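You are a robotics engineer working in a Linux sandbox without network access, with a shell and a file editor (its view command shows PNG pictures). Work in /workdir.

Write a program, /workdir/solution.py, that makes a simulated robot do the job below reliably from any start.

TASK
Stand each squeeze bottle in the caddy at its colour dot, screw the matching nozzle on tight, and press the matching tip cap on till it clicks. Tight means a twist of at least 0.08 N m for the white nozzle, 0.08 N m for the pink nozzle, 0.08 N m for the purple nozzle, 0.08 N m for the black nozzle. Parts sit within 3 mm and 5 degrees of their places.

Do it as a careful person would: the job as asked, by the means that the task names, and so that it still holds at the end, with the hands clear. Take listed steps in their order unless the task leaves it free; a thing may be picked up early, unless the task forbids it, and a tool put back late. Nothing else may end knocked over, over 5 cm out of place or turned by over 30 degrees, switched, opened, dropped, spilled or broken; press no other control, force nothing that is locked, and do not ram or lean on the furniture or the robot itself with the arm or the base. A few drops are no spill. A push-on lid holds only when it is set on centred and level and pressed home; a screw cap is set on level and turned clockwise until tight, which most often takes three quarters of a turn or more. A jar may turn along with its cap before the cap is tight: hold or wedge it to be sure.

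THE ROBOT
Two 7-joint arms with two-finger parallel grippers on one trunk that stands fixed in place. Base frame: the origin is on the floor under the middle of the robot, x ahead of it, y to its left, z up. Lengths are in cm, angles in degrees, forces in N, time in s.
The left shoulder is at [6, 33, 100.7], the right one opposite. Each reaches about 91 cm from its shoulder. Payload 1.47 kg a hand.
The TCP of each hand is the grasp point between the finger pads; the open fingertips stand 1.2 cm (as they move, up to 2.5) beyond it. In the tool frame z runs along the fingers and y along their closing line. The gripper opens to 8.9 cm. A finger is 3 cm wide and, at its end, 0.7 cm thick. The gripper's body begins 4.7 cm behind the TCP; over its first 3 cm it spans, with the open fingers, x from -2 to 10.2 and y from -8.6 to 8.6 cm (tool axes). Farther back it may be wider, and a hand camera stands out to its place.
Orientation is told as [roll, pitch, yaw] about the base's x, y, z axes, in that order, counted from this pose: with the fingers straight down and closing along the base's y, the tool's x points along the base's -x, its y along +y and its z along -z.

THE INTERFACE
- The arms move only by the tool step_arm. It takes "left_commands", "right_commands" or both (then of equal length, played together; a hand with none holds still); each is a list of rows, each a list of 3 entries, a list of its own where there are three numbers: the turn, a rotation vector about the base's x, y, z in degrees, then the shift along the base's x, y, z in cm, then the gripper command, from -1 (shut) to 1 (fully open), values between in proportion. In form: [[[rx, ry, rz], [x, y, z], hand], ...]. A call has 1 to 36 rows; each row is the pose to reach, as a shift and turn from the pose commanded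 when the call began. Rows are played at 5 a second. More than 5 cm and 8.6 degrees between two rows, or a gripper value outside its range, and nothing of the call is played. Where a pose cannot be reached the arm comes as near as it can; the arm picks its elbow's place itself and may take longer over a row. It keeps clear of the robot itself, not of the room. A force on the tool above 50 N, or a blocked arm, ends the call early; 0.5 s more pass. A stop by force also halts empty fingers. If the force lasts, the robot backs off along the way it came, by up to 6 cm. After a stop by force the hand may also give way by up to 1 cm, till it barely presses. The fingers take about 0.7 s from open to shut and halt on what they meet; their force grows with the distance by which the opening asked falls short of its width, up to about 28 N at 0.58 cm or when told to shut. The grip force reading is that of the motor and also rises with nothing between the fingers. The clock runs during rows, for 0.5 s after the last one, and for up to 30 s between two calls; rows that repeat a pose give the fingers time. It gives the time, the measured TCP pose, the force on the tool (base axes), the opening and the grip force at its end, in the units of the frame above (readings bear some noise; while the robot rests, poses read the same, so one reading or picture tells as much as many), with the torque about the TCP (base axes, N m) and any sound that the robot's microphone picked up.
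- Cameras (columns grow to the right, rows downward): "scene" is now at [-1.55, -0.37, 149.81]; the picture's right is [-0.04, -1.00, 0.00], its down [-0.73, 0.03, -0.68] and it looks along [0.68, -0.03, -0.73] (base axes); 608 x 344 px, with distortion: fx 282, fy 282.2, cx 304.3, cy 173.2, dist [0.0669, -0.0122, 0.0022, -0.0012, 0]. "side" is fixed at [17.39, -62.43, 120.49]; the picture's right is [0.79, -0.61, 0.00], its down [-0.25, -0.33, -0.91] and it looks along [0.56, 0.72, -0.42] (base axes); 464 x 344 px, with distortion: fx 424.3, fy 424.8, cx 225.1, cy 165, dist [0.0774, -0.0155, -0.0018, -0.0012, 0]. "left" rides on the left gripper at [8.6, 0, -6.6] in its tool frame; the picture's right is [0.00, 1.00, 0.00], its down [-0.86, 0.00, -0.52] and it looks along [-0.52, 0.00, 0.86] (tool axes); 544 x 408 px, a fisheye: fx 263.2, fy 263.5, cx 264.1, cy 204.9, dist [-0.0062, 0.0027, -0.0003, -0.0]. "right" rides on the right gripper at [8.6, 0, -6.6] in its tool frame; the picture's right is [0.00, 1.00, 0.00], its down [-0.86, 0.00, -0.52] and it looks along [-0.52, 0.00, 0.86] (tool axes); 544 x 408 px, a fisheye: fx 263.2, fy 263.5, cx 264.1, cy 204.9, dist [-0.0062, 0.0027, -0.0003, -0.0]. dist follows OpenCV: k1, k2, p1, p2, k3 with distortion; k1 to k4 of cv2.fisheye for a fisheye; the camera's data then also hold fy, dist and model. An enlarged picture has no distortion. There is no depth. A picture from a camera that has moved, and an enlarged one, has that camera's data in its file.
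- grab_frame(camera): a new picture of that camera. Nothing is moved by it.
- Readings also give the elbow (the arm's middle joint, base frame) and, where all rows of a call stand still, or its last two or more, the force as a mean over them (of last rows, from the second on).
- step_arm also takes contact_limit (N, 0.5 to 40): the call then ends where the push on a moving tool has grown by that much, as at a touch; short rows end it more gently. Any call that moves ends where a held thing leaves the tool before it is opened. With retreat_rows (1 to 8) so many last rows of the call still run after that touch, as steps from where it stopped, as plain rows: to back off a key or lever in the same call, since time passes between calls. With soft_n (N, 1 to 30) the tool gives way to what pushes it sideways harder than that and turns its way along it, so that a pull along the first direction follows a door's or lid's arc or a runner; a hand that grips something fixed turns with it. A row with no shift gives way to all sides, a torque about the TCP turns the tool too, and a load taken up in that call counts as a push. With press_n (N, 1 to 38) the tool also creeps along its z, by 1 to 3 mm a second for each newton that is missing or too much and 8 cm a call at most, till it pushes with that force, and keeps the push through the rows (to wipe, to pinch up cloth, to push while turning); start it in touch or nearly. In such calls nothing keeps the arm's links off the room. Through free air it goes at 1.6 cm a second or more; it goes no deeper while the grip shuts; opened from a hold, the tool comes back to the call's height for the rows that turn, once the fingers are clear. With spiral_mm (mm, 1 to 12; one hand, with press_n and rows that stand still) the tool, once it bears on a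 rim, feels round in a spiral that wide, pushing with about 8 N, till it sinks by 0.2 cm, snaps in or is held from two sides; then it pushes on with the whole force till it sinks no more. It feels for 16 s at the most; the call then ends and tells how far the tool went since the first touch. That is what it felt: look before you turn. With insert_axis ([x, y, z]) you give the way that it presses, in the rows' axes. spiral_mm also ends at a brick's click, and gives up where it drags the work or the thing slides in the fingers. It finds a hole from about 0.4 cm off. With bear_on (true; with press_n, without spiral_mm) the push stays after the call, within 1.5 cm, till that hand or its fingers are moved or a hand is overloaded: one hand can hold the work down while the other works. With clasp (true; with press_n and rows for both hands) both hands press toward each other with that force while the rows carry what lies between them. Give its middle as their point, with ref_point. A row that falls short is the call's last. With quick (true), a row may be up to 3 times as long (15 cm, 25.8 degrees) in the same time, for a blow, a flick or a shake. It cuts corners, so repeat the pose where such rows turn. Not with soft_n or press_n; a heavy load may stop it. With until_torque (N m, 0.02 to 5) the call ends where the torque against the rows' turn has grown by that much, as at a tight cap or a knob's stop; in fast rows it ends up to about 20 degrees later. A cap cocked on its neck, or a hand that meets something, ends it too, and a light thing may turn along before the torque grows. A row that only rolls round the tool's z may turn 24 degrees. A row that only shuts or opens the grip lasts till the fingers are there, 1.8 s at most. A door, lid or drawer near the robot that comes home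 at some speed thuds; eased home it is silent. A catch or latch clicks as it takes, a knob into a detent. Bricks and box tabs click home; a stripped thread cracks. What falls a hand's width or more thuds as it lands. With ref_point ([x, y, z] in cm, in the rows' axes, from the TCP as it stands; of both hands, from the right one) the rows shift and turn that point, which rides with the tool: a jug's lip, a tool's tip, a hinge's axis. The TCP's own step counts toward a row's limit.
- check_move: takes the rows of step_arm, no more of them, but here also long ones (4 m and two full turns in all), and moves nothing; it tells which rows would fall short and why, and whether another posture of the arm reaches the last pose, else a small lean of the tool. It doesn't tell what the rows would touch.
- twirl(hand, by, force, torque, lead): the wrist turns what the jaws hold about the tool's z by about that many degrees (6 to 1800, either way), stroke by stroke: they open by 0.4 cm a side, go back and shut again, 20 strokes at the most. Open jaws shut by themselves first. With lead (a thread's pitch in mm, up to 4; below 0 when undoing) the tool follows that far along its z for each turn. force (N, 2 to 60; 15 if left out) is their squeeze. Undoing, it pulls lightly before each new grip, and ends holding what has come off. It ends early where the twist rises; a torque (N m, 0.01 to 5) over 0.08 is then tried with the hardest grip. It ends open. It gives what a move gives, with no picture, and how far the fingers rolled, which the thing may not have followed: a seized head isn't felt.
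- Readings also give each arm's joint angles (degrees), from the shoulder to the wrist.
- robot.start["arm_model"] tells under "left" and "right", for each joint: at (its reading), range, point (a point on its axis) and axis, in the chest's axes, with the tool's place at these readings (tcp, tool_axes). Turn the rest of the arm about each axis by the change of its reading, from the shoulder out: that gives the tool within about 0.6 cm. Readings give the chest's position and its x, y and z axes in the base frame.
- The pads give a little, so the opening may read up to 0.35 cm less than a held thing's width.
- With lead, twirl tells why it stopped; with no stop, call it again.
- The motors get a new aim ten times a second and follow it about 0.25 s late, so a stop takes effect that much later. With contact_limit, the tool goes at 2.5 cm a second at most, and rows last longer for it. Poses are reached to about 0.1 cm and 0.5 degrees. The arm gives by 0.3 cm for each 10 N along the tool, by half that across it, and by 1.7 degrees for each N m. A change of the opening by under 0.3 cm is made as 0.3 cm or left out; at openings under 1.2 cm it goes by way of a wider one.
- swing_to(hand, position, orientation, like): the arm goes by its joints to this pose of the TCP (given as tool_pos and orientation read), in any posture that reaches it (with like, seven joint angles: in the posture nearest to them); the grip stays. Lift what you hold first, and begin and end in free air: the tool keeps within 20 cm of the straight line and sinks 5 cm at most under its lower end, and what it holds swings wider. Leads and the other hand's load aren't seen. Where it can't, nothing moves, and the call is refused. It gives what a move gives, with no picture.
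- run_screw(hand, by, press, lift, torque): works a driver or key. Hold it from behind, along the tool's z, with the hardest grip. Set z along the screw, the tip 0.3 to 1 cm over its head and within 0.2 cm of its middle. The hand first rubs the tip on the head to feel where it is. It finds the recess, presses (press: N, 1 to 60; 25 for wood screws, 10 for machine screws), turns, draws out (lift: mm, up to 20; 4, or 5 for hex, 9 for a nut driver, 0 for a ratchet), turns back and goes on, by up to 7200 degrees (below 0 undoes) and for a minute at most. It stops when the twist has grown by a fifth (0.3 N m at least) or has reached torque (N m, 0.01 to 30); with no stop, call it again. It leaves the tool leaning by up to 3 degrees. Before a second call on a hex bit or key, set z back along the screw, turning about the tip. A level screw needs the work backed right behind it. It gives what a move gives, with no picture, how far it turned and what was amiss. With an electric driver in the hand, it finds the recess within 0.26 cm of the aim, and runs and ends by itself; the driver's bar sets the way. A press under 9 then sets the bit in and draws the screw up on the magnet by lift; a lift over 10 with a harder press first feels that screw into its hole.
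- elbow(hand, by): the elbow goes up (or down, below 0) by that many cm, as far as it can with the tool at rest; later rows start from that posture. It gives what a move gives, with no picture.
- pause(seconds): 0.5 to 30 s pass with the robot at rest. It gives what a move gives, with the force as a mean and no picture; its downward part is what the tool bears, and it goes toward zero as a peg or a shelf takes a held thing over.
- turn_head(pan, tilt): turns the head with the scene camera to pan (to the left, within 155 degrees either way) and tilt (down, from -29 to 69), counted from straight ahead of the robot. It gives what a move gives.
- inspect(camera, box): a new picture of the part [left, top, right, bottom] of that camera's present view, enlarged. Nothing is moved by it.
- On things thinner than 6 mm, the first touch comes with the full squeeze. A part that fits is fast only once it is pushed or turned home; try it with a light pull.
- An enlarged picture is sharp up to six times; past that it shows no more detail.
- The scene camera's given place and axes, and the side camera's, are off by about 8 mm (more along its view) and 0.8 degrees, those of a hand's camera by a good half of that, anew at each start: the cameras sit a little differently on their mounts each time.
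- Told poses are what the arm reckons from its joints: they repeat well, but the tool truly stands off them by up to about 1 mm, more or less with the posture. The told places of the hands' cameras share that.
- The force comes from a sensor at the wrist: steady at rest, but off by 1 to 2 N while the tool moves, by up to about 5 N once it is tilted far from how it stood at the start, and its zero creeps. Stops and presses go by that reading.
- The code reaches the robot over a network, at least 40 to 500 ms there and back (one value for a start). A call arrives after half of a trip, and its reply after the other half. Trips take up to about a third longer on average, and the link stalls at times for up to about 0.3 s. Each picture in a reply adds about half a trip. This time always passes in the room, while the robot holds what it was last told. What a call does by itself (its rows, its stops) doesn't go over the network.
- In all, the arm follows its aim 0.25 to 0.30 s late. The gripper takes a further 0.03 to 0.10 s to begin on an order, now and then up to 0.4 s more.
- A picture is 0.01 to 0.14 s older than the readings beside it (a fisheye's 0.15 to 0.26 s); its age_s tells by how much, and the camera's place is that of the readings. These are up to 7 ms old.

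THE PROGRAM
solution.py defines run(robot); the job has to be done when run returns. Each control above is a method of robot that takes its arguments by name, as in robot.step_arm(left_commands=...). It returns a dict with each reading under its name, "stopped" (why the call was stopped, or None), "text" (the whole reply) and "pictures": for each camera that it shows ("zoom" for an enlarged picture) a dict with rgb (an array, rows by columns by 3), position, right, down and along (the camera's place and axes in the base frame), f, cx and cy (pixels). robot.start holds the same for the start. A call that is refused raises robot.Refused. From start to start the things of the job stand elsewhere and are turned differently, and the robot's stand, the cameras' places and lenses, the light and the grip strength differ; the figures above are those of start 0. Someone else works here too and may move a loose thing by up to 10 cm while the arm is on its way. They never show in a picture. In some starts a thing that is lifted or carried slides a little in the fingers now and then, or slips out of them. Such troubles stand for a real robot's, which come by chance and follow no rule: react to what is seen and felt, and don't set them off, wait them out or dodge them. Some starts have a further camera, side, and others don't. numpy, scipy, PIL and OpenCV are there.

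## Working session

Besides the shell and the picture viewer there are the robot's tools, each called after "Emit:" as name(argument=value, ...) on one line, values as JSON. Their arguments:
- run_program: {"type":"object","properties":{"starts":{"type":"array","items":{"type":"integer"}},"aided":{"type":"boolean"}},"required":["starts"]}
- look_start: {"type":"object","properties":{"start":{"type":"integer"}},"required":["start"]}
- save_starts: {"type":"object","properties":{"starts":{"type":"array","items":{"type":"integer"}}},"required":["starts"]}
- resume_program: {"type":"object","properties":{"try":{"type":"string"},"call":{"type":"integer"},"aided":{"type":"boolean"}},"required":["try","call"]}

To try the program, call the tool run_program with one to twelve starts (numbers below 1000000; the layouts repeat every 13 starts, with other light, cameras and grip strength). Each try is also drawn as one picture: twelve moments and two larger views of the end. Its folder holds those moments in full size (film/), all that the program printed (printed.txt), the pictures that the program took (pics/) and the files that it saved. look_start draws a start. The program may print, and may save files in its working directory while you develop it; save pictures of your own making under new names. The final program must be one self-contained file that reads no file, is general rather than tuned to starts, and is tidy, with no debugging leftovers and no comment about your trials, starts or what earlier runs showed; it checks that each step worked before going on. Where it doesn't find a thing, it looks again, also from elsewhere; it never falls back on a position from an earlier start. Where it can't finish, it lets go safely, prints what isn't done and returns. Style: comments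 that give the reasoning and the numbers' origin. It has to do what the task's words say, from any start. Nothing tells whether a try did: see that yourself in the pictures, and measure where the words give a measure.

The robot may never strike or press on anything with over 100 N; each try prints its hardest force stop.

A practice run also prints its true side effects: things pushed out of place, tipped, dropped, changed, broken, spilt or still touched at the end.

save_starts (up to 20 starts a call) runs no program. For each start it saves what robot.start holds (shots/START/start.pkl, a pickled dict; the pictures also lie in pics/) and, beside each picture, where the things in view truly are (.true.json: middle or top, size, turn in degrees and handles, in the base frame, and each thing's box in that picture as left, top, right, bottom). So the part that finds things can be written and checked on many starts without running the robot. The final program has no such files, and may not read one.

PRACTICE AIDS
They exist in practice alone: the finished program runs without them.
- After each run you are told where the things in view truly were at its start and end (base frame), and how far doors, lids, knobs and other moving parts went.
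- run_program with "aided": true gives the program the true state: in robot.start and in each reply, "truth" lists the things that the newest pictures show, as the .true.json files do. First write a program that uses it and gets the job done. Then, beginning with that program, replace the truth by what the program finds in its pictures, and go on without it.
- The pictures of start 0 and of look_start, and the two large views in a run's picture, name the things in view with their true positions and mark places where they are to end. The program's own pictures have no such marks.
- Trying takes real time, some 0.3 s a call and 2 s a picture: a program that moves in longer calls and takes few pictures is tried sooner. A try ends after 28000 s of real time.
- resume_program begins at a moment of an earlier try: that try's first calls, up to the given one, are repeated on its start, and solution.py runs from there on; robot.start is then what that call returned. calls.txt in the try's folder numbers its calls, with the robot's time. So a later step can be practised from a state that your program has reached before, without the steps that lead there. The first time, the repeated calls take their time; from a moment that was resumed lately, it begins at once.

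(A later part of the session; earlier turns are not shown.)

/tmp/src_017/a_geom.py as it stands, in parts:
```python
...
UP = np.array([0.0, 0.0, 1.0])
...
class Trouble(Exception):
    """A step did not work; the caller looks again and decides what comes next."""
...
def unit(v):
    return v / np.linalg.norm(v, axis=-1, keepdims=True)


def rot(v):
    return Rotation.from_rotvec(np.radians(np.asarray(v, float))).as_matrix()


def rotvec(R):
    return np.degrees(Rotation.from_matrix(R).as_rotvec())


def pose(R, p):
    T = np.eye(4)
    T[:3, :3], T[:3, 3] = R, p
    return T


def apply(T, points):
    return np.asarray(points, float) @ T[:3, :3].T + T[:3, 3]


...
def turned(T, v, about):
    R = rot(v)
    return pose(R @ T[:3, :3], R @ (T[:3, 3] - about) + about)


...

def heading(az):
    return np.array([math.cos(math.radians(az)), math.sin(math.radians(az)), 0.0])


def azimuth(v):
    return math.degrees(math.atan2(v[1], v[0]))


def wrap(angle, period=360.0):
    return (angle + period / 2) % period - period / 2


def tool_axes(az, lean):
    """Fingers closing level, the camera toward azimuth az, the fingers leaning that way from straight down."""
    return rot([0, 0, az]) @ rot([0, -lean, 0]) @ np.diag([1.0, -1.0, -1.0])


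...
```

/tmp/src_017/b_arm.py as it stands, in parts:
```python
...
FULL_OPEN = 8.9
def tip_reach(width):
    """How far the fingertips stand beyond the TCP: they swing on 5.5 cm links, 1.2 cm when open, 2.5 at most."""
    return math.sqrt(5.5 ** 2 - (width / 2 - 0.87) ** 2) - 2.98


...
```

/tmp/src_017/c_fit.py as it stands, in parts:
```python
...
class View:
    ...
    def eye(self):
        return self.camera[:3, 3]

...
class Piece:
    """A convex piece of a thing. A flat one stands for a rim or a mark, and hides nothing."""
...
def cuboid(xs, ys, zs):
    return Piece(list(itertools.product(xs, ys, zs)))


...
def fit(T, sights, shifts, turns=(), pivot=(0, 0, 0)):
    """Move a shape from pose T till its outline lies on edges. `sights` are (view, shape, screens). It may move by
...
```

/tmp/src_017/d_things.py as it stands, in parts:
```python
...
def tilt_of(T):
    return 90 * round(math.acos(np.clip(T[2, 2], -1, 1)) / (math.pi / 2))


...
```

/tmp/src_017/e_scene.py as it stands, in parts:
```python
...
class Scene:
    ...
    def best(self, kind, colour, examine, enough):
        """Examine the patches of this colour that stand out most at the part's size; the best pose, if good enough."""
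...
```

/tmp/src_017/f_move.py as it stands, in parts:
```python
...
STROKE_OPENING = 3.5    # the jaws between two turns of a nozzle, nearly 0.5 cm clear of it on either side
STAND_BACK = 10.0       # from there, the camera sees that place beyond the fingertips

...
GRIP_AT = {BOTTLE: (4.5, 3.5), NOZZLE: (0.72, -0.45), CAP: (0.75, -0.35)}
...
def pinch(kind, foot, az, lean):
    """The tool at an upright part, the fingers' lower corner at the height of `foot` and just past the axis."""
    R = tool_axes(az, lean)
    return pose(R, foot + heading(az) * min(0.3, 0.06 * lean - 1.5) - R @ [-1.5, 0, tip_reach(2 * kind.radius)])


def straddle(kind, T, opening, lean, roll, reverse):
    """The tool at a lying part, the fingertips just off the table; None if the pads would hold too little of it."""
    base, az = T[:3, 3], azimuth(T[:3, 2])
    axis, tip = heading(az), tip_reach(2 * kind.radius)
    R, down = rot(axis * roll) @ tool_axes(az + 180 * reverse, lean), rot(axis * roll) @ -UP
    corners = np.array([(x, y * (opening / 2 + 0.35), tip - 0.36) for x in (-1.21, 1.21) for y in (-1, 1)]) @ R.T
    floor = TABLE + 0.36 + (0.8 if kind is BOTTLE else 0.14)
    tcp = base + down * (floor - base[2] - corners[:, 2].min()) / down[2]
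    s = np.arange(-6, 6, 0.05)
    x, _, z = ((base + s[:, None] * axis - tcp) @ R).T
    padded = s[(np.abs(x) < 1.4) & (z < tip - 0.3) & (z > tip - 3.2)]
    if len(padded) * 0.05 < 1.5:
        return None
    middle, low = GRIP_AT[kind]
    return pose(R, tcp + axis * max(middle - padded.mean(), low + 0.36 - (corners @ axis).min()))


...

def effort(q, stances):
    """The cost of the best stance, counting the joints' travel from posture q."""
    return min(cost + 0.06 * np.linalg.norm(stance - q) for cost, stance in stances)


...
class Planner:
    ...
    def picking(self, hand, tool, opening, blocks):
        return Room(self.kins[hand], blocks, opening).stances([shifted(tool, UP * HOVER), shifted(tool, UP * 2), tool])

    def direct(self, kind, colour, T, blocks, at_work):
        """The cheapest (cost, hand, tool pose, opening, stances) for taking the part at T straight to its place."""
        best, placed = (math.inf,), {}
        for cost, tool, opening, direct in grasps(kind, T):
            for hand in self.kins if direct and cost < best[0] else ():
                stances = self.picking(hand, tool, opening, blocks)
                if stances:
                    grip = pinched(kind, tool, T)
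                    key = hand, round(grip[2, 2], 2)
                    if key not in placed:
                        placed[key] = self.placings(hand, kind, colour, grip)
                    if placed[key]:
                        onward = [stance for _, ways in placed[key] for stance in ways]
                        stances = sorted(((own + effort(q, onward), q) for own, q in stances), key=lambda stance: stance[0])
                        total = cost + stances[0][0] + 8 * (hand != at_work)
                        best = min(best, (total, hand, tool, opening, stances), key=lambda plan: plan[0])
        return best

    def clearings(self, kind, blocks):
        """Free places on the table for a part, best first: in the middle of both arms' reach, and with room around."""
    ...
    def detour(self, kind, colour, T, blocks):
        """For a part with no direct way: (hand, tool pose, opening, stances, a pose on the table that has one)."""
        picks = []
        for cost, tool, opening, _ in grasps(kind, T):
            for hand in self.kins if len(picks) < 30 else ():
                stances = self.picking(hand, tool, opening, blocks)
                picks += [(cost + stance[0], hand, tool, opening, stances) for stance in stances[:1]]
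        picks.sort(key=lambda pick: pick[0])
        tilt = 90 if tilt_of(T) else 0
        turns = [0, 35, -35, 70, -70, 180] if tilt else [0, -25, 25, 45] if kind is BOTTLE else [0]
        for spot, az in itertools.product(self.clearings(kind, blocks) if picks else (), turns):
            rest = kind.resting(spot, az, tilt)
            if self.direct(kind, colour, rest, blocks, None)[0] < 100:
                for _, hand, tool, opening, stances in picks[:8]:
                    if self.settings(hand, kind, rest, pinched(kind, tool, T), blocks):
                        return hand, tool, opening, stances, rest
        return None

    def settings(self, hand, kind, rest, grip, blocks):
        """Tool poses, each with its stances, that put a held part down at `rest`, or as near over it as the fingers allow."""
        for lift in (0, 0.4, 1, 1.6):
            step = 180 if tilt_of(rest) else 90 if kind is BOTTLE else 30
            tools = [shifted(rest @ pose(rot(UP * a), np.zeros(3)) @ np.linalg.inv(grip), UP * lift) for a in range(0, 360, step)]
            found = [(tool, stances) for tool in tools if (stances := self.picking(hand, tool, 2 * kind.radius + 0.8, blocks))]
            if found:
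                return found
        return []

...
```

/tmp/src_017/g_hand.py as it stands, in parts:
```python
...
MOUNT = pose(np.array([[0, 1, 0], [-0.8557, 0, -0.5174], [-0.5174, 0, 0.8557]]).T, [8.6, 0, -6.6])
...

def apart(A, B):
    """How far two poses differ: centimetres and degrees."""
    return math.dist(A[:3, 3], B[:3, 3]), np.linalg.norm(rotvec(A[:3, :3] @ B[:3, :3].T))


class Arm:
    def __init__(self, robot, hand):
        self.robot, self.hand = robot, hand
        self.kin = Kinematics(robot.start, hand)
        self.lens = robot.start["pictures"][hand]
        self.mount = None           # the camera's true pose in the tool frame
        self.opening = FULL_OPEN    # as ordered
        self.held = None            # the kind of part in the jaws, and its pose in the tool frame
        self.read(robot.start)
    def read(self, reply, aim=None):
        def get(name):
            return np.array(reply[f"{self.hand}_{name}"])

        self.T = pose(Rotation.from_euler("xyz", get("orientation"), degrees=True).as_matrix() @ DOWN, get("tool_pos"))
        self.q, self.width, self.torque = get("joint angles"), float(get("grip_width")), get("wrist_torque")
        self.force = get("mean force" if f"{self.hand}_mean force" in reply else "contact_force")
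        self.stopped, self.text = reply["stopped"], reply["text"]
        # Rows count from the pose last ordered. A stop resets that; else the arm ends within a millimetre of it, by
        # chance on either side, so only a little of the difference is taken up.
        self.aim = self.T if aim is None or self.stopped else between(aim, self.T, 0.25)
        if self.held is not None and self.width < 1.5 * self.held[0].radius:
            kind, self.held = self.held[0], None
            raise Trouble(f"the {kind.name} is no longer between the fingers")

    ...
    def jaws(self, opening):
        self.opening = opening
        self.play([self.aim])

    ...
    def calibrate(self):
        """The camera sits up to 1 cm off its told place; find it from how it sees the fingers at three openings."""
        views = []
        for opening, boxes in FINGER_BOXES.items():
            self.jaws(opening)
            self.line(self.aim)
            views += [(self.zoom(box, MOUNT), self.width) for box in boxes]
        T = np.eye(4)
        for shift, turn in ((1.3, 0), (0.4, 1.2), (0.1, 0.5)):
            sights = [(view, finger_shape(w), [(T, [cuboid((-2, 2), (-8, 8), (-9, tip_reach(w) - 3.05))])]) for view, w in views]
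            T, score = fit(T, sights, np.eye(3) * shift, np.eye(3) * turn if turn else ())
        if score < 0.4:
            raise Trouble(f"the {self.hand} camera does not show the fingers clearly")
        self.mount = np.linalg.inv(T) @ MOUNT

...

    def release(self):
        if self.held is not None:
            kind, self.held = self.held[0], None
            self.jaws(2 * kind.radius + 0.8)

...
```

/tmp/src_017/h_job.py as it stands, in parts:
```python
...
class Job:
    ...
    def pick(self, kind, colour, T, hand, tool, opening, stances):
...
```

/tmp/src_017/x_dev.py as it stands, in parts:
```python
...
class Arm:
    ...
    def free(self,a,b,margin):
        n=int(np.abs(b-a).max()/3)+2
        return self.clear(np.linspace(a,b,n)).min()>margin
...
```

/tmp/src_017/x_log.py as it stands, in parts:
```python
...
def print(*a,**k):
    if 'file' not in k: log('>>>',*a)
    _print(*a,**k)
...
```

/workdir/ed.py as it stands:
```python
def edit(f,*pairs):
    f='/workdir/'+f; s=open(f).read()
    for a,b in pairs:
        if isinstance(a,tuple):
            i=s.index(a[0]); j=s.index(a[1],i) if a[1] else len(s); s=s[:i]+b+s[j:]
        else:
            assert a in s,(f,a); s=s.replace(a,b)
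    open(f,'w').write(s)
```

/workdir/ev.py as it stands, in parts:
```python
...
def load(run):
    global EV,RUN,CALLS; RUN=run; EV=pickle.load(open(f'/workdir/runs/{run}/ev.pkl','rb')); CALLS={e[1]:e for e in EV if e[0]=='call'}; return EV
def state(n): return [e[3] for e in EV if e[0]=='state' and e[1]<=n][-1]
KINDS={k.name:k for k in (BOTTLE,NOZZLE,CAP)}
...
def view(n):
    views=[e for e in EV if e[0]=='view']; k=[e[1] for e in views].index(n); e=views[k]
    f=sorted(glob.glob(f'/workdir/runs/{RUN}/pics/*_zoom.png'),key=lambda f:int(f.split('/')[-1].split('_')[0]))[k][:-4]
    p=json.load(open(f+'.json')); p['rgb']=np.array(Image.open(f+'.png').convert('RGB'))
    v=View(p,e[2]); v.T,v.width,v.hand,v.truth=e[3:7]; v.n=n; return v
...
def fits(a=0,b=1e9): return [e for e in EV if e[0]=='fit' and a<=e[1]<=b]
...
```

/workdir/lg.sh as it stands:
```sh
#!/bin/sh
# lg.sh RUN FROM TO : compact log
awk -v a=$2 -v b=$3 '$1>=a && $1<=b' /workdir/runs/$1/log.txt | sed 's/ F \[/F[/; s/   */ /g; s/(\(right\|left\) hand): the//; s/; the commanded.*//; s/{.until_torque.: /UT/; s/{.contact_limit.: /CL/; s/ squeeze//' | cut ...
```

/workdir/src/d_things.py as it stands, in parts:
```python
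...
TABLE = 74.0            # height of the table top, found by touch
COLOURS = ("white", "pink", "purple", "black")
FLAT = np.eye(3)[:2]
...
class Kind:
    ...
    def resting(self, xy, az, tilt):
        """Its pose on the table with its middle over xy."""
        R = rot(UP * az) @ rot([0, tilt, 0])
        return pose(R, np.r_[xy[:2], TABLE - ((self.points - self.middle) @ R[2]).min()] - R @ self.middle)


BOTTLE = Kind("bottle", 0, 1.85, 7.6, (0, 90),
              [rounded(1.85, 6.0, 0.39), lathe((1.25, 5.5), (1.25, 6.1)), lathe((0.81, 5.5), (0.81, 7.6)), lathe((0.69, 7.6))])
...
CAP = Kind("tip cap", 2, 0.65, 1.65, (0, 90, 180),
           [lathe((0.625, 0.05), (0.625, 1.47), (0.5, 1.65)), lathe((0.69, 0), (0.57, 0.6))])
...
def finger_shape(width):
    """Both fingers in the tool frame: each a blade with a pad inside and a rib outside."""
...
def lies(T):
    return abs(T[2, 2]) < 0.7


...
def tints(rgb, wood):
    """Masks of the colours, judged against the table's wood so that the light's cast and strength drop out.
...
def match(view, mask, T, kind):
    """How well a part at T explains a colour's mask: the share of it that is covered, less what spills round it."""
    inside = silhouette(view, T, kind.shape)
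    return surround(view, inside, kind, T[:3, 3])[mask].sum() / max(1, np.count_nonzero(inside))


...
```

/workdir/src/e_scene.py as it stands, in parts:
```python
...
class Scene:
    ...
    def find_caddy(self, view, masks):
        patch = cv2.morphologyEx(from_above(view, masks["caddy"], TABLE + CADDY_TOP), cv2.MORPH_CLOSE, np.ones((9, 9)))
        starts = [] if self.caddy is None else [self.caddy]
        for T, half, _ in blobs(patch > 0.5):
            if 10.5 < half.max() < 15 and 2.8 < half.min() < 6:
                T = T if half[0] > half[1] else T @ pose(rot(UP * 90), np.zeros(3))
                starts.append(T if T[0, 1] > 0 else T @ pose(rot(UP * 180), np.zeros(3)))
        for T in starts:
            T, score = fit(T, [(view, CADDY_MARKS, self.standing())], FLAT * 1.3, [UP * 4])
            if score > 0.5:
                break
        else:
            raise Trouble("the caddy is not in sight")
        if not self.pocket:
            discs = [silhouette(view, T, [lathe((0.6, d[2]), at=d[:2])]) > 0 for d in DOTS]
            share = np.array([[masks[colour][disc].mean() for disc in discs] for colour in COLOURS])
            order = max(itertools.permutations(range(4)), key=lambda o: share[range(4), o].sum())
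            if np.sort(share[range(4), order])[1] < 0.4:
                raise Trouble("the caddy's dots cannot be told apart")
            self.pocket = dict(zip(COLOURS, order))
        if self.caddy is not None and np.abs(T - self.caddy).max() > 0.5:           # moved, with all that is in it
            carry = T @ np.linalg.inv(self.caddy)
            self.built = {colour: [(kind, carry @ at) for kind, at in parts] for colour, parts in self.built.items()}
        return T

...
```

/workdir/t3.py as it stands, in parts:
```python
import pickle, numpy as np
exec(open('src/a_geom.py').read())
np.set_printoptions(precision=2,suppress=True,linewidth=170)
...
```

```bash
cd /workdir && ./lg.sh 017_start105 1 12 150 | grep -i "fit\|=="; ./lg.sh 017_start105 30 60 150 | grep -i "fit\|=="; ./lg.sh 017_start105 280 310 150 | grep -i "fit\|=="; for s in 100 101 102 103 104 105 106 107 108 109 111; do echo -n "$s: "; awk '/== place bottle/{p=1} /== survey/{p=0} p&&/contact_limit/{printf "%s ", $8}' runs/017_start$s/log.txt | tr -d ']'; echo; done
```

```text
 34 fit close_look bottle 0.64 moved 0.37 0.0 black bottle err [0.08 0.05 0. ] tilt 0.0/0 yaw 0.0
 38 == place bottle black
 42 fit review_grip bottle 0.73 moved 0.05 0.9 black bottle err [-0.01 -0.03 -0.02] tilt 1.0/0 yaw 0.1
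 43 fit locate caddy 0.90 moved 0.50 0.0 bottle caddy err [0.19 0.03 0.05] tilt 0.0/0 yaw 0.0
 45 fit review_grip bottle 0.75 moved 0.01 0.1 black bottle err [ 0.02 0.02 -0.04] tilt 0.2/1 yaw -0.1
 46 fit locate caddy 0.80 moved 0.04 0.0 bottle caddy err [0.18 0.02 0.09] tilt 0.0/0 yaw 0.0
 53 fit review_grip bottle 0.79 moved 0.01 0.1 black bottle err [ 0.04 0.03 -0.05] tilt 0.3/1 yaw 0.1
 54 fit locate caddy 0.96 moved 0.05 0.1 bottle caddy err [0.14 0.05 0.11] tilt 0.0/0 yaw 0.1
 56 fit review_grip bottle 0.75 moved 0.01 0.1 black bottle err [-0.02 0.02 0.03] tilt 0.2/1 yaw 0.0
 57 fit locate caddy 0.88 moved 0.02 0.0 bottle caddy err [0.13 0.04 0.13] tilt 0.0/0 yaw 0.1
 282 fit close_look bottle 0.68 moved 0.41 4.7 white bottle err [0.01 0.02 0. ] tilt 0.0/0 yaw -0.1
 286 == place bottle white
 292 fit review_grip bottle 0.70 moved 0.15 0.8 white bottle err [-0.04 -0.1 -0.17] tilt 0.8/0 yaw -0.9
 293 fit locate caddy 0.91 moved 0.50 0.2 bottle caddy err [ 0.06 -0.05 0.15] tilt 0.0/0 yaw -0.2
 295 fit review_grip bottle 0.68 moved 0.01 0.0 white bottle err [-0.02 -0.1 -0.2 ] tilt 0.3/1 yaw -0.3
 296 fit locate caddy 0.88 moved 0.02 0.1 bottle caddy err [ 0.06 -0.05 0.13] tilt 0.0/0 yaw -0.2
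 303 fit review_grip bottle 0.70 moved 0.01 0.1 white bottle err [ 0. -0.11 -0.16] tilt 0.2/1 yaw -0.3
 304 fit locate caddy 0.94 moved 0.07 0.1 bottle caddy err [ 0.13 -0.04 0.12] tilt 0.0/0 yaw -0.1
 306 fit review_grip bottle 0.69 moved 0.01 0.1 white bottle err [ 0.02 -0.07 -0.19] tilt 0.1/1 yaw -0.3
 307 fit locate caddy 0.85 moved 0.00 0.0 bottle caddy err [ 0.13 -0.04 0.12] tilt 0.0/0 yaw -0.1
100: 81.07 81.07 81.16 
101: 80.25 80.85 81.14 81.08 81.13 
102: 81.06 81.36 83.09 81.05 83.19 83.21 81.1 
103: 81.05 83.27 83.29 81.19 81.11 81. 
104: 81.25 81.07 83.2 81.11 81.06 
105: 83.36 83.23 83.17 83.29 83.29 80.39 83.22 83.19 81.11 83.23 83.18 83.18 83.11 83.23 80.29 81.2 83.11 83.12 83.1 83.15 83.06 80.23 83.07 81.01 80.99 
106: 82.02 83.12 83.16 81.1 83.21 83.22 83.26 81.18 81.09 
107: 83.19 81.16 81.03 81.05 81.09 
108: 81.11 81.01 83.07 81.05 83.2 81.06 
109: 83.21 81.09 81.12 81.11 
111: 83.14 81.42 80.99 -12.3 -12.3 81.13 
```

```bash
cd /workdir && cat > /tmp/e1.py <<'EOF'
from ed import edit
edit('src/f_move.py',
(('def straddle(','def effort('),'''def floor_for(kind):
    """The lowest that the fingertips' corners (balls of 0.36 cm) go; near a bottle they need not come so near the table."""
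    return TABLE + 0.36 + (0.8 if kind is BOTTLE else 0.14)


def straddle(kind, T, opening, lean, roll):
    """The tool across a lying part, leaning along it and rolled about it, with the fingertips just off the table;
    None if the pads would hold too little of it."""
    (middle, low), az, tip = GRIP_AT[kind], azimuth(T[:3, 2]), tip_reach(2 * kind.radius)
    point, axis, side = apply(T, UP * middle), T[:3, 2], rot(heading(az) * roll)
    R, down = side @ tool_axes(az, lean), side @ -UP
    corners = np.array([(x, y * (opening / 2 + 0.35), tip - 0.36) for x in (-1.21, 1.21) for y in (-1, 1)]) @ R.T
    tcp = point + down * (floor_for(kind) - point[2] - corners[:, 2].min()) / down[2]
    s = np.arange(-6, 6, 0.05)
    x, _, z = ((point + s[:, None] * axis - tcp) @ R).T
    padded = s[(np.abs(x) < 1.4) & (z < tip - 0.3) & (z > tip - 3.2)]
    if len(padded) * 0.05 < 1.5:
        return None
    along = max(-padded.mean(), low - middle + 0.36 - ((tcp + corners - point) @ axis).min())
    return pose(R, tcp + heading(az) * along / (heading(az) @ axis))


def nip(kind, T, az, lean, off, width):
    """The tool at a part that is hard to get at, `off` cm aside of the pads' middle; None if it would hold too little."""
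    R, tip = tool_axes(az, lean), tip_reach(width)
    point = apply(T, UP * GRIP_AT[kind][0] if width < kind.length and T[2, 2] > -0.7 else kind.middle)
    lowest = min((R @ [x, 0, tip - 0.36])[2] for x in (-1.21, 1.21))
    z = min(max(tip - 1.5, 0), math.inf)
    z = max(tip - 1.5, (point[2] - floor_for(kind) + lowest - off * R[2, 0]) / R[2, 2])
    return pose(R, point - R @ [off, 0, z]) if z < tip - (0.28 if width < kind.length else -0.1) else None


def grasps(kind, T):
    """Ways to take a part that rests at T, as (cost, tool pose, opening), cheapest first."""
    found, az = [], azimuth(T[:3, 2] if lies(T) else T[:3, 0])
    for extra, spare in ((0, 1.4), (12, 0.7)):
        opening = 2 * kind.radius + spare
        if lies(T):
            for lean, roll in itertools.product((-30, -20, -12, 0, 15, 30, 45), (0,) if kind is BOTTLE else (0, -8, 8, -16, 16)):
                cost = extra + 2.5 * abs(roll) + (1.0 if kind is CAP else 0.15) * abs(lean)
                found.append((cost, straddle(kind, T, opening, lean, roll), opening))
        else:
            for turn, lean, low in itertools.product(az + np.arange(0, 360, 90) if kind is BOTTLE else range(-105, 106, 15),
                                                     (38, 48, 58, 68), (3.5, 4.4) if kind is BOTTLE else (0.02,)):
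                cost = extra + 0.4 * abs(lean - 48) + 8 * (low > 4) + 0.05 * abs(wrap(turn))
                found.append((cost, pinch(kind, np.r_[T[:2, 3], TABLE + low], turn, lean), opening))
        # A part that was dropped may lie against something. It is then taken by the pads' edge, or by its two ends.
        for turn, lean, off in itertools.product(range(0, 360, 90 if lies(T) or kind is BOTTLE else 30),
                                                 (0, 8, 15, 25, 38, 50), (0, 0.6, 1.1, -1.0)):
            width = kind.length if lies(T) and turn % 180 else 2 * kind.radius
            if width < kind.length or abs(T[2, 2]) < 0.2:
                cost = NIP + extra + 0.2 * lean + 10 * abs(off) + 10 * (width == kind.length)
                found.append((cost, nip(kind, T, az + turn, lean, off, width), min(FULL_OPEN, width + spare)))
    return sorted((grasp for grasp in found if grasp[1] is not None), key=lambda grasp: grasp[0])


def pinched(kind, tool, T):
    """The pose in the tool frame of the part at T, once the pads have brought it to the middle and square to them."""
    at = np.linalg.inv(tool) @ T
    axis = unit(at[:3, 2] * [1, 0, 1] + 1e-9)
    R = at[:3, :3] if abs(at[1, 2]) > 0.7 else np.column_stack([np.cross([0, 1, 0], axis), [0, 1, 0], axis])
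    return pose(R, apply(at, kind.middle) * [1, 0, 1] - R @ kind.middle)


def span(kind, grip):
    """The width between the pads of a part that is held across, or by its ends."""
    return kind.length if abs(grip[1, 2]) > 0.7 else 2 * kind.radius


def fits_on(kind, grip):
    """Whether a part that is held so can be set in its place: when it is upright, the camera is on top, the fingers lean
    between 30 degrees and level, and they leave its lower end free."""
    corners = [(x, 0, tip_reach(2 * kind.radius) - 0.36) for x in (-1.21, 1.21)]
    lowest = apply(np.linalg.inv(grip), corners)[:, 2].min() - 0.36
    return grip[0, 2] > 0.5 and grip[2, 2] < 0.04 and lowest > GRIP_AT[kind][1] - 0.2


'''),
('''    z = min(max(tip - 1.5, 0), math.inf)\n''',''),
('''STAND_BACK = 10.0 ''','''NIP = 40.0              # the cost from which a grasp serves only to move a part on the table
STAND_BACK = 10.0 '''),
('''        for cost, tool, opening, direct in grasps(kind, T):
            for hand in self.kins if direct and cost < best[0] else ():
                stances = self.picking(hand, tool, opening, blocks)
                if stances:
                    grip = pinched(kind, tool, T)
''','''        for cost, tool, opening in grasps(kind, T):
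            grip = pinched(kind, tool, T)
            for hand in self.kins if cost < best[0] and fits_on(kind, grip) else ():
                stances = self.picking(hand, tool, opening, blocks)
                if stances:
'''),
('for cost, tool, opening, _ in grasps(kind, T):','for cost, tool, opening in grasps(kind, T):'),
('tilt = 90 if tilt_of(T) else 0','tilt = 0 if T[2, 2] > 0.7 else 90'),
('step = 180 if tilt_of(rest) else','step = 180 if lies(rest) else'),
('self.picking(hand, tool, 2 * kind.radius + 0.8, blocks))]','self.picking(hand, tool, span(kind, grip) + 0.8, blocks))]'),
)
EOF
python /tmp/e1.py; grep -n "tilt_of" src/*.py
```

```text
src/h_job.py:102:        turns = [UP * 10] if kind is BOTTLE or tilt_of(T) == 90 else []
```

```bash
cd /workdir && cat > /tmp/e2.py <<'EOF'
from ed import edit
edit('src/f_move.py',
('''NIP = 40.0              # the cost from which a grasp serves only to move a part on the table\n''',''),
('cost = NIP + extra','cost = 40 + extra'),
('''    return pose(R, point - R @ [off, 0, z]) if z < tip - (0.28 if width < kind.length else -0.1) else None''',
'''    depth = -0.1 if kind is CAP and width == kind.length else 0.28      # a cap's flat ends offer a hold above its axis
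    return pose(R, point - R @ [off, 0, z]) if z < tip - depth else None'''),
(('        picks = []\n','    def settings('),'''        picks = {}          # the best for each hand and each way that the part may point in it
        for cost, tool, opening in grasps(kind, T):
            for hand in self.kins:
                key = hand, *pinched(kind, tool, T)[:3, 2].round(1)
                if key not in picks and len(picks) < 12 and (stances := self.picking(hand, tool, opening, blocks)):
                    picks[key] = cost + stances[0][0], hand, tool, opening, stances
        tilt = 0 if T[2, 2] > 0.7 else 90
        turns = [0, 35, -35, 70, -70, 100, -100, 180] if tilt else [0, -25, 25, 45] if kind is BOTTLE else [0]
        for spot, az in itertools.product(self.clearings(kind, blocks) if picks else (), turns):
            rest = kind.resting(spot, az, tilt)
            if self.direct(kind, colour, rest, blocks, None)[0] < 100:
                for _, hand, tool, opening, stances in sorted(picks.values(), key=lambda pick: pick[0]):
                    if self.settings(hand, kind, rest, pinched(kind, tool, T), blocks):
                        return hand, tool, opening, stances, rest
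        return None

'''))
edit('src/g_hand.py',
('self.width < 1.5 * self.held[0].radius:','self.width < 0.75 * span(*self.held):'),
(('        T = np.eye(4)\n        for shift','    def release'),'''        best = (0.55, None)         # the true place scores over 0.7; a finger's other edges can mislead to about 0.4
        for guess in np.vstack([np.zeros(3), np.eye(3), -np.eye(3)]):
            T = pose(np.eye(3), 0.7 * guess)
            for shift, turn in ((0.9, 0), (0.4, 1.2), (0.1, 0.5)):
                sights = [(view, finger_shape(w), [(T, [cuboid((-2, 2), (-8, 8), (-9, tip_reach(w) - 3.05))])]) for view, w in views]
                T, score = fit(T, sights, np.eye(3) * shift, np.eye(3) * turn if turn else ())
            best = max(best, (score, T), key=lambda result: result[0])
            if best[0] > 0.7:
                break
        if best[1] is None:
            raise Trouble(f"the {self.hand} camera does not show the fingers clearly")
        self.mount = np.linalg.inv(best[1]) @ MOUNT

    def grip(self, kind, T):
        """Shut the jaws on the part at T. The pads bring it to the middle, and square to themselves."""
        grip, opening = pinched(kind, self.T, T), self.opening
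        self.jaws(0)
        if abs(self.width - span(kind, grip)) > 0.25:
            width = self.width
            self.jaws(opening)
            raise Trouble(f"the jaws shut to {width:.2f} cm, which is not a {kind.name}'s width")
        self.held = kind, grip

'''),
('''            kind, self.held = self.held[0], None
            self.jaws(2 * kind.radius + 0.8)''','''            width, self.held = span(*self.held), None
            self.jaws(width + 0.8)'''))
EOF
python /tmp/e2.py; ./lg.sh 017_start103 400 470 190 | grep -v fit | head -70
```

```text
 400 609s st l 1 [78.06 2.75 84.2 ] w 2.6F[ 0.2 -1.5 0. ] Mz 0.14 
 401 610s st l 1 [78.04 2.76 84.19] w 2.6F[-0.3 -1.1 -0.4] Mz 0.1 
 402 611s st l 1 [78.04 2.8 84.2 ] w 2.6F[-0.1 -1.3 -0.6] Mz 0.12 
 403 612s st l 1 [78.02 2.82 84.2 ] w 2.6F[ 0.1 -1.6 -0.4] Mz 0.13 
 404 613s st l 1 [78.01 2.83 84.2 ] w 2.6F[ 0.1 -1.3 -0.2] Mz 0.12 
 405 614s st l 1 [78. 2.89 84.18] w 2.6F[-0.1 -1.5 -0.6] Mz 0.11 
 406 615s st l 1 [77.99 2.9 84.18] w 2.6F[-0.3 -2.5 -0.2] Mz 0.12 
 407 616s st l 1 [78.1 2.97 84.18] w 2.6F[-0.2 -2.7 -0.4] Mz 0.12 
 408 617s st l 1 [78.03 2.95 84.21] w 2.6F[-0.3 -1.1 0.1] Mz 0.12 
 409 618s st l 1 [78.03 2.9 84.21] w 2.6F[-0.2 -1.3 -0.4] Mz 0.13 
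 410 619s st l 1 [78.02 2.92 84.2 ] w 2.6F[-0.5 -1.8 -0.3] Mz 0.18 
 411 620s st l 1 [78.02 2.92 84.21] w 3.4F[-0.31 -1.6 -0.36] Mz 0.18 
 412 622s st l 3 [78.07 2.71 84.18] w 3.4F[-0.1 -1.3 -0.8] Mz 0.08 
 413 623s st l 1 [78.07 2.77 84.15] w 2.56F[ 0.01 -1.04 -0.36] Mz 0.06 
 414 626s st l 12 [77.96 3.19 84.11] w 2.52F[-0.3 -2.2 -0.2] Mz 0.16 UT0.2} ['stopped in row 8  torque grew by the amount asked
 415 627s st l 1 [77.98 3.16 84.11] w 3.36F[-0.39 -1.71 -0.47] Mz 0.18 
 416 629s st l 5 [78.06 2.71 84.19] w 3.36F[-0.1 -1.3 -0.2] Mz 0.1 
 417 630s st l 1 [78.04 2.71 84.21] w 2.6F[-0.16 -0.94 -0.04] Mz 0.08 
 418 632s st l 1 [78.03 2.71 84.22] w 2.6F[-0.2 -1.3 -0.3] Mz 0.09 
 419 633s st l 1 [78.03 2.74 84.21] w 2.6F[ 0.4 -1.5 -0.3] Mz 0.11 
 420 634s st l 1 [78.02 2.76 84.21] w 2.6F[-0.7 -0.6 0.7] Mz 0.09 
 421 635s st l 1 [77.98 2.75 84.19] w 2.6F[-0.2 -1.1 2.1] Mz 0.13 
 422 636s st l 1 [77.98 2.79 84.19] w 2.6F[-0.7 -1.3 2.1] Mz 0.11 
 423 637s st l 1 [78. 2.76 84.2 ] w 2.6F[-1.8 -2.1 1.4] Mz 0.13 
 424 638s st l 1 [78.05 2.89 84.2 ] w 2.6F[-2.3 -2.6 2.3] Mz 0.12 
 425 639s st l 1 [78.03 2.88 84.2 ] w 2.6F[-0.7 -2.6 1.8] Mz 0.13 
 426 640s st l 1 [78.02 2.87 84.2 ] w 2.6F[-1.1 -2.7 1.6] Mz 0.17 
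 427 641s st l 1 [78.03 2.94 84.2 ] w 2.6F[-2.3 -3.3 2.2] Mz 0.15 
 428 642s st l 1 [78.01 2.94 84.2 ] w 2.6F[-1.5 -3. 2. ] Mz 0.16 
 429 643s st l 1 [78.08 3.02 84.12] w 3.4F[-0.55 -1.98 0.3 ] Mz 0.13 
 430 645s st l 3 [78.1 2.9 84.14] w 3.4F[ 0. -1. -0.1] Mz 0.07 
 431 646s st l 1 [78.12 2.83 84.15] w 2.52F[-0.23 -1.18 -0.16] Mz 0.09 
 432 652s st l 24 [78.02 3.19 84.08] w 2.52F[-1.1 -2.3 -0.2] Mz 0.22 UT0.2} ['stopped in row 18  torque grew by the amount asked
 433 653s st l 1 [78.02 3.19 84.08] w 3.36F[-0.47 -2.15 -0.39] Mz 0.23 
 434 655s st l 6 [78.1 2.78 84.25] w 3.36F[ 0.1 -1.5 -0.4] Mz 0.13 
 435 657s st l 6 [78.1 2.76 90.26] w 3.36F[-0.07 -1.19 -0.02] Mz 0.08 
 435 >>> trouble: the nozzle does not come tight in 803 degrees
 435 == let_go
 435 == screw purple
 436 659s st l 1 [78.1 2.78 90.24] w 3.36F[-0.11 -1.13 -0.13] Mz 0.08 
 437 660s sw l 0 [78.11 2.81 90.16] w 3.36F[-0.3 -1. -0.1] Mz 0.05 dq 4 
 438 662s st l 3 [78.11 2.81 90.16] w 3.36F[-0.25 -1.19 -0.27] Mz 0.06 
 440 664s st l 3 [78.09 2.84 90.22] w 3.36F[-0.13 -1.25 -0.14] Mz 0.11 
 441 668s st l 18 [78.05 2.77 84.16] w 3.36F[-0.04 -1.34 -0.29] Mz 0.12 CL3.5} 
 442 669s st l 1 [78.05 2.77 84.17] w 2.56F[-0.2 -1.23 -0.17] Mz 0.1 
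 443 672s st l 12 [78.04 3.24 84.12] w 2.56F[-1.2 -1.9 0.2] Mz 0.25 UT0.2} ['stopped in row 10  torque grew by the amount asked
 444 674s st l 1 [78.04 3.15 84.15] w 3.36F[-0.42 -1.88 -0.28] Mz 0.19 
 445 676s st l 6 [78.05 2.77 84.21] w 3.36F[-0.6 -1.5 -0.2] Mz 0.11 
 446 677s st l 1 [78.05 2.76 84.22] w 2.56F[-0.46 -1.25 -0.28] Mz 0.1 
 447 678s st l 1 [78.05 2.77 84.22] w 2.56F[-0.1 -1.5 -0.3] Mz 0.11 
 448 679s st l 1 [78.03 2.78 84.22] w 2.56F[ 0. -1.1 -0.2] Mz 0.1 
 449 680s st l 1 [78.03 2.79 84.22] w 2.56F[-0.1 -1.4 -0.2] Mz 0.12 
 450 681s st l 1 [78.02 2.81 84.21] w 2.56F[-0.5 -1.1 1.3] Mz 0.11 
 451 682s st l 1 [77.97 2.81 84.2 ] w 2.56F[ 0.2 -2.2 1.3] Mz 0.13 
 452 683s st l 1 [77.96 2.82 84.2 ] w 2.56F[ 0.4 -2.4 0.9] Mz 0.14 
 453 684s st l 1 [78.01 2.9 84.2 ] w 2.56F[-1.2 -2.9 1.7] Mz 0.16 
 454 685s st l 1 [78.05 2.92 84.21] w 2.56F[-0.8 -3.7 1.1] Mz 0.17 
 455 686s st l 1 [78.01 2.94 84.2 ] w 2.56F[-0.4 -3.2 2. ] Mz 0.17 
 456 687s st l 1 [77.99 2.92 84.2 ] w 2.56F[-0.7 -2.9 2.8] Mz 0.14 
 457 688s st l 1 [78.02 2.98 84.2 ] w 2.56F[ 0.2 -2.4 2.3] Mz 0.14 
 458 690s st l 1 [78. 2.99 84.05] w 3.36F[-0.1 -1.91 0.41] Mz 0.14 
 459 691s st l 3 [78.12 2.82 84.19] w 3.36F[-0.1 -1.3 -0.4] Mz 0.1 
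 460 692s st l 1 [78.12 2.82 84.17] w 2.52F[-0.2 -1.1 -0.41] Mz 0.09 
 461 694s st l 12 [78. 3. 84.15] w 2.52F[-0.2 -1.6 -0.2] Mz 0.18 UT0.2} ['stopped in row 5  torque grew by the amount asked
 462 696s st l 1 [78. 3. 84.16] w 3.36F[-0.35 -1.79 -0.42] Mz 0.2 
 463 697s st l 4 [78.04 2.8 84.21] w 3.36F[-0.2 -1.1 -0.2] Mz 0.08 
 464 698s st l 1 [78.04 2.81 84.16] w 2.56F[-0.12 -1.29 -0.28] Mz 0.11 
 465 699s st l 1 [78.04 2.82 84.16] w 2.56F[ 0.1 -1.7 -0.5] Mz 0.11 
 466 700s st l 1 [78.03 2.85 84.16] w 2.56F[ 0.3 -2.2 -0.4] Mz 0.22 
 467 701s st l 1 [78.05 2.84 84.17] w 2.56F[ 0.3 -2.1 -0.3] Mz 0.25 
```

```bash
cd /workdir && cat > /tmp/e3.py <<'EOF'
from ed import edit
edit('src/g_hand.py',(('def apart(','class Arm'),''))
edit('src/a_geom.py',('def heading(az):','''def apart(A, B):
    """How far two poses differ: centimetres and degrees."""
    return math.dist(A[:3, 3], B[:3, 3]), np.linalg.norm(rotvec(A[:3, :3] @ B[:3, :3].T))


def heading(az):'''))
edit('src/e_scene.py',('''        if self.caddy is not None and np.abs(T - self.caddy).max() > 0.5:           # moved, with all that is in it
''','''        # Two looks from afar differ by up to 0.8 cm; beyond that it has been moved, with all that is in it.
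        if self.caddy is not None and np.any(np.greater(apart(T, self.caddy), (1, 3))):
'''))
EOF
python /tmp/e3.py; cat > t16.py <<'EOF'
exec(open('ev.py').read())
for run in sys.argv[1:]:
    load(run)
    for e in fits():
        if e[2]!='close_look': continue
        k=KINDS[e[3]]; n,scr=e[7][-1]; v=view(n); scr=[(a,[Piece(p) for p in ps]) for a,ps in scr]; T=e[4]; st=state(n)
        out=[]
        if k is CAP and lies(T):
            for turn in (0,15,-15,180):
                R,s=fit(turned(T,UP*turn,apply(T,k.middle)),[(v,k.shape,scr)],FLAT*.8,[UP*10],k.middle); out.append(round(float(s),2))
        elif k is CAP:
            for tilt in (0,180):
                R,s=fit(k.resting(T[:3,3],0,tilt),[(v,k.shape,scr)],FLAT*.8,[],k.middle); out.append(round(float(s),2))
        wood=tints(v.smooth,st['wood'])['wood']; ms=tints(v.smooth,np.median(v.smooth[wood],axis=0) if wood.mean()>.15 else st['wood'])
        m={c:match(v,ms[c],e[5],k) for c in COLOURS}; c=max(m,key=m.get)
        if out or m[c]<.6 or e[6]<.5: print(run[-3:],n,k.name,c,'edges %.2f match %.2f'%(e[6],m[c]),out)
EOF
OMP_NUM_THREADS=1 python t16.py 017_start10{0,1,2,3,4,5} > /tmp/a.txt & OMP_NUM_THREADS=1 python t16.py 017_start1{06,07,08,09,11} > /tmp/b.txt; wait; cat /tmp/a.txt /tmp/b.txt
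```

```text
Traceback (most recent call last):
  File "/workdir/t16.py", line 14, in <module>
    wood=tints(v.smooth,st['wood'])['wood']; ms=tints(v.smooth,np.median(v.smooth[wood],axis=0) if wood.mean()>.15 else st['wood'])
         ~~~~~^^^^^^^^^^^^^^^^^^^^^
  File "/workdir/src/d_things.py", line 75, in tints
    r, light, b = np.moveaxis(np.log((rgb + 8) / (wood + 8)), -1, 0)
                                                  ~~~~~^~~
TypeError: unsupported operand type(s) for +: 'NoneType' and 'int'
Traceback (most recent call last):
  File "/workdir/t16.py", line 14, in <module>
    wood=tints(v.smooth,st['wood'])['wood']; ms=tints(v.smooth,np.median(v.smooth[wood],axis=0) if wood.mean()>.15 else st['wood'])
         ~~~~~^^^^^^^^^^^^^^^^^^^^^
  File "/workdir/src/d_things.py", line 75, in tints
    r, light, b = np.moveaxis(np.log((rgb + 8) / (wood + 8)), -1, 0)
                                                  ~~~~~^~~
TypeError: unsupported operand type(s) for +: 'NoneType' and 'int'
```

```bash
cd /workdir && sed -i "s/st=state(n)/st=state(max(n,150))/" t16.py; OMP_NUM_THREADS=1 python t16.py 017_start10{0,1,2,3,4,5} > /tmp/a.txt & OMP_NUM_THREADS=1 python t16.py 017_start1{06,07,08,09,11} > /tmp/b.txt; wait; cat /tmp/a.txt /tmp/b.txt
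```

```text
100 161 bottle white edges 0.09 match 0.66 []
100 171 bottle white edges 0.09 match 0.63 []
100 443 tip cap purple edges 0.90 match 0.96 [0.9, 0.9, 0.9, 0.44]
100 483 tip cap pink edges 0.81 match 0.93 [0.81, 0.81, 0.46, 0.49]
100 511 tip cap pink edges 0.83 match 0.93 [0.83, 0.58, 0.82, 0.4]
100 529 tip cap pink edges 0.82 match 0.97 [0.82, 0.82, 0.81, 0.4]
101 310 nozzle white edges 0.52 match 0.56 []
101 625 tip cap white edges 0.58 match 0.80 [0.58, 0.58, 0.57, 0.34]
101 662 tip cap pink edges 0.85 match 0.93 [0.85, 0.85, 0.71, 0.4]
101 698 tip cap black edges 0.86 match 0.88 [0.86, 0.86, 0.86, 0.42]
101 741 tip cap purple edges 0.83 match 0.97 [0.83, 0.83, 0.83, 0.4]
102 629 tip cap pink edges 0.82 match 0.88 [0.82, 0.44]
102 663 tip cap white edges 0.69 match 0.97 [0.69, 0.33, 0.68, 0.39]
102 707 tip cap purple edges 0.86 match 0.95 [0.86, 0.86, 0.75, 0.43]
102 746 tip cap black edges 0.86 match 0.81 [0.86, 0.86, 0.34, 0.42]
103 194 nozzle white edges 0.03 match 0.00 []
103 940 tip cap purple edges 0.85 match 0.96 [0.85, 0.85, 0.85, 0.41]
103 973 tip cap black edges 0.84 match 0.86 [0.84, 0.44, 0.84, 0.41]
103 1009 tip cap white edges 0.64 match 0.80 [0.64, 0.36, 0.64, 0.37]
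103 1042 tip cap pink edges 0.80 match 0.95 [0.8, 0.8, 0.8, 0.41]
104 127 bottle purple edges 0.26 match 0.35 []
104 137 bottle purple edges 0.28 match 0.37 []
104 901 tip cap white edges 0.71 match 0.96 [0.71, 0.42, 0.7, 0.42]
104 937 tip cap black edges 0.78 match 0.83 [0.78, 0.78, 0.45, 0.39]
104 975 tip cap purple edges 0.83 match 0.96 [0.83, 0.83, 0.42, 0.41]
104 1017 tip cap pink edges 0.87 match 0.97 [0.87, 0.87, 0.87, 0.4]
105 362 bottle pink edges 0.49 match 0.86 []
105 847 tip cap pink edges 0.80 match 0.96 [0.8, 0.8, 0.8, 0.38]
105 885 tip cap black edges 0.83 match 0.83 [0.83, 0.83, 0.42, 0.41]
105 920 tip cap purple edges 0.83 match 0.97 [0.83, 0.83, 0.83, 0.4]
105 965 tip cap white edges 0.69 match 0.79 [0.69, 0.69, 0.54, 0.39]
105 990 tip cap white edges 0.62 match 0.79 [0.62, 0.48, 0.3, 0.35]
106 534 nozzle white edges 0.51 match 0.54 []
106 664 tip cap purple edges 0.73 match 0.97 [0.73, 0.4, 0.73, 0.37]
106 703 tip cap black edges 0.72 match 0.85 [0.72, 0.72, 0.42, 0.38]
106 742 tip cap pink edges 0.71 match 0.94 [0.71, 0.71, 0.71, 0.39]
106 759 tip cap white edges 0.50 match 0.78 [0.5, 0.42, 0.42, 0.33]
106 797 tip cap pink edges 0.83 match 0.93 [0.83, 0.83, 0.83, 0.39]
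107 562 tip cap white edges 0.78 match 0.61 [0.78, 0.38]
107 593 tip cap white edges 0.54 match 0.78 [0.54, 0.54, 0.54, 0.33]
107 630 tip cap purple edges 0.76 match 0.96 [0.76, 0.76, 0.76, 0.42]
107 673 tip cap pink edges 0.77 match 0.96 [0.77, 0.77, 0.77, 0.48]
108 34 bottle purple edges 0.67 match 0.50 []
108 644 nozzle black edges 0.68 match 0.00 []
108 769 tip cap white edges 0.70 match 0.35 [0.7, 0.32]
108 801 tip cap purple edges 0.80 match 0.95 [0.8, 0.8, 0.8, 0.39]
108 837 tip cap pink edges 0.84 match 0.95 [0.84, 0.84, 0.83, 0.4]
108 875 tip cap black edges 0.82 match 0.91 [0.82, 0.82, 0.82, 0.4]
109 112 bottle pink edges 0.37 match 0.78 []
109 541 tip cap black edges 0.80 match 0.80 [0.8, 0.8, 0.7, 0.39]
109 576 tip cap purple edges 0.77 match 0.96 [0.77, 0.77, 0.7, 0.38]
109 613 tip cap pink edges 0.76 match 0.95 [0.76, 0.76, 0.76, 0.45]
111 618 tip cap white edges 0.66 match 0.87 [0.66, 0.36]
111 651 tip cap black edges 0.90 match 0.82 [0.9, 0.9, 0.9, 0.42]
111 690 tip cap pink edges 0.87 match 0.95 [0.87, 0.87, 0.82, 0.41]
111 737 tip cap purple edges 0.89 match 0.97 [0.89, 0.89, 0.89, 0.42]
```

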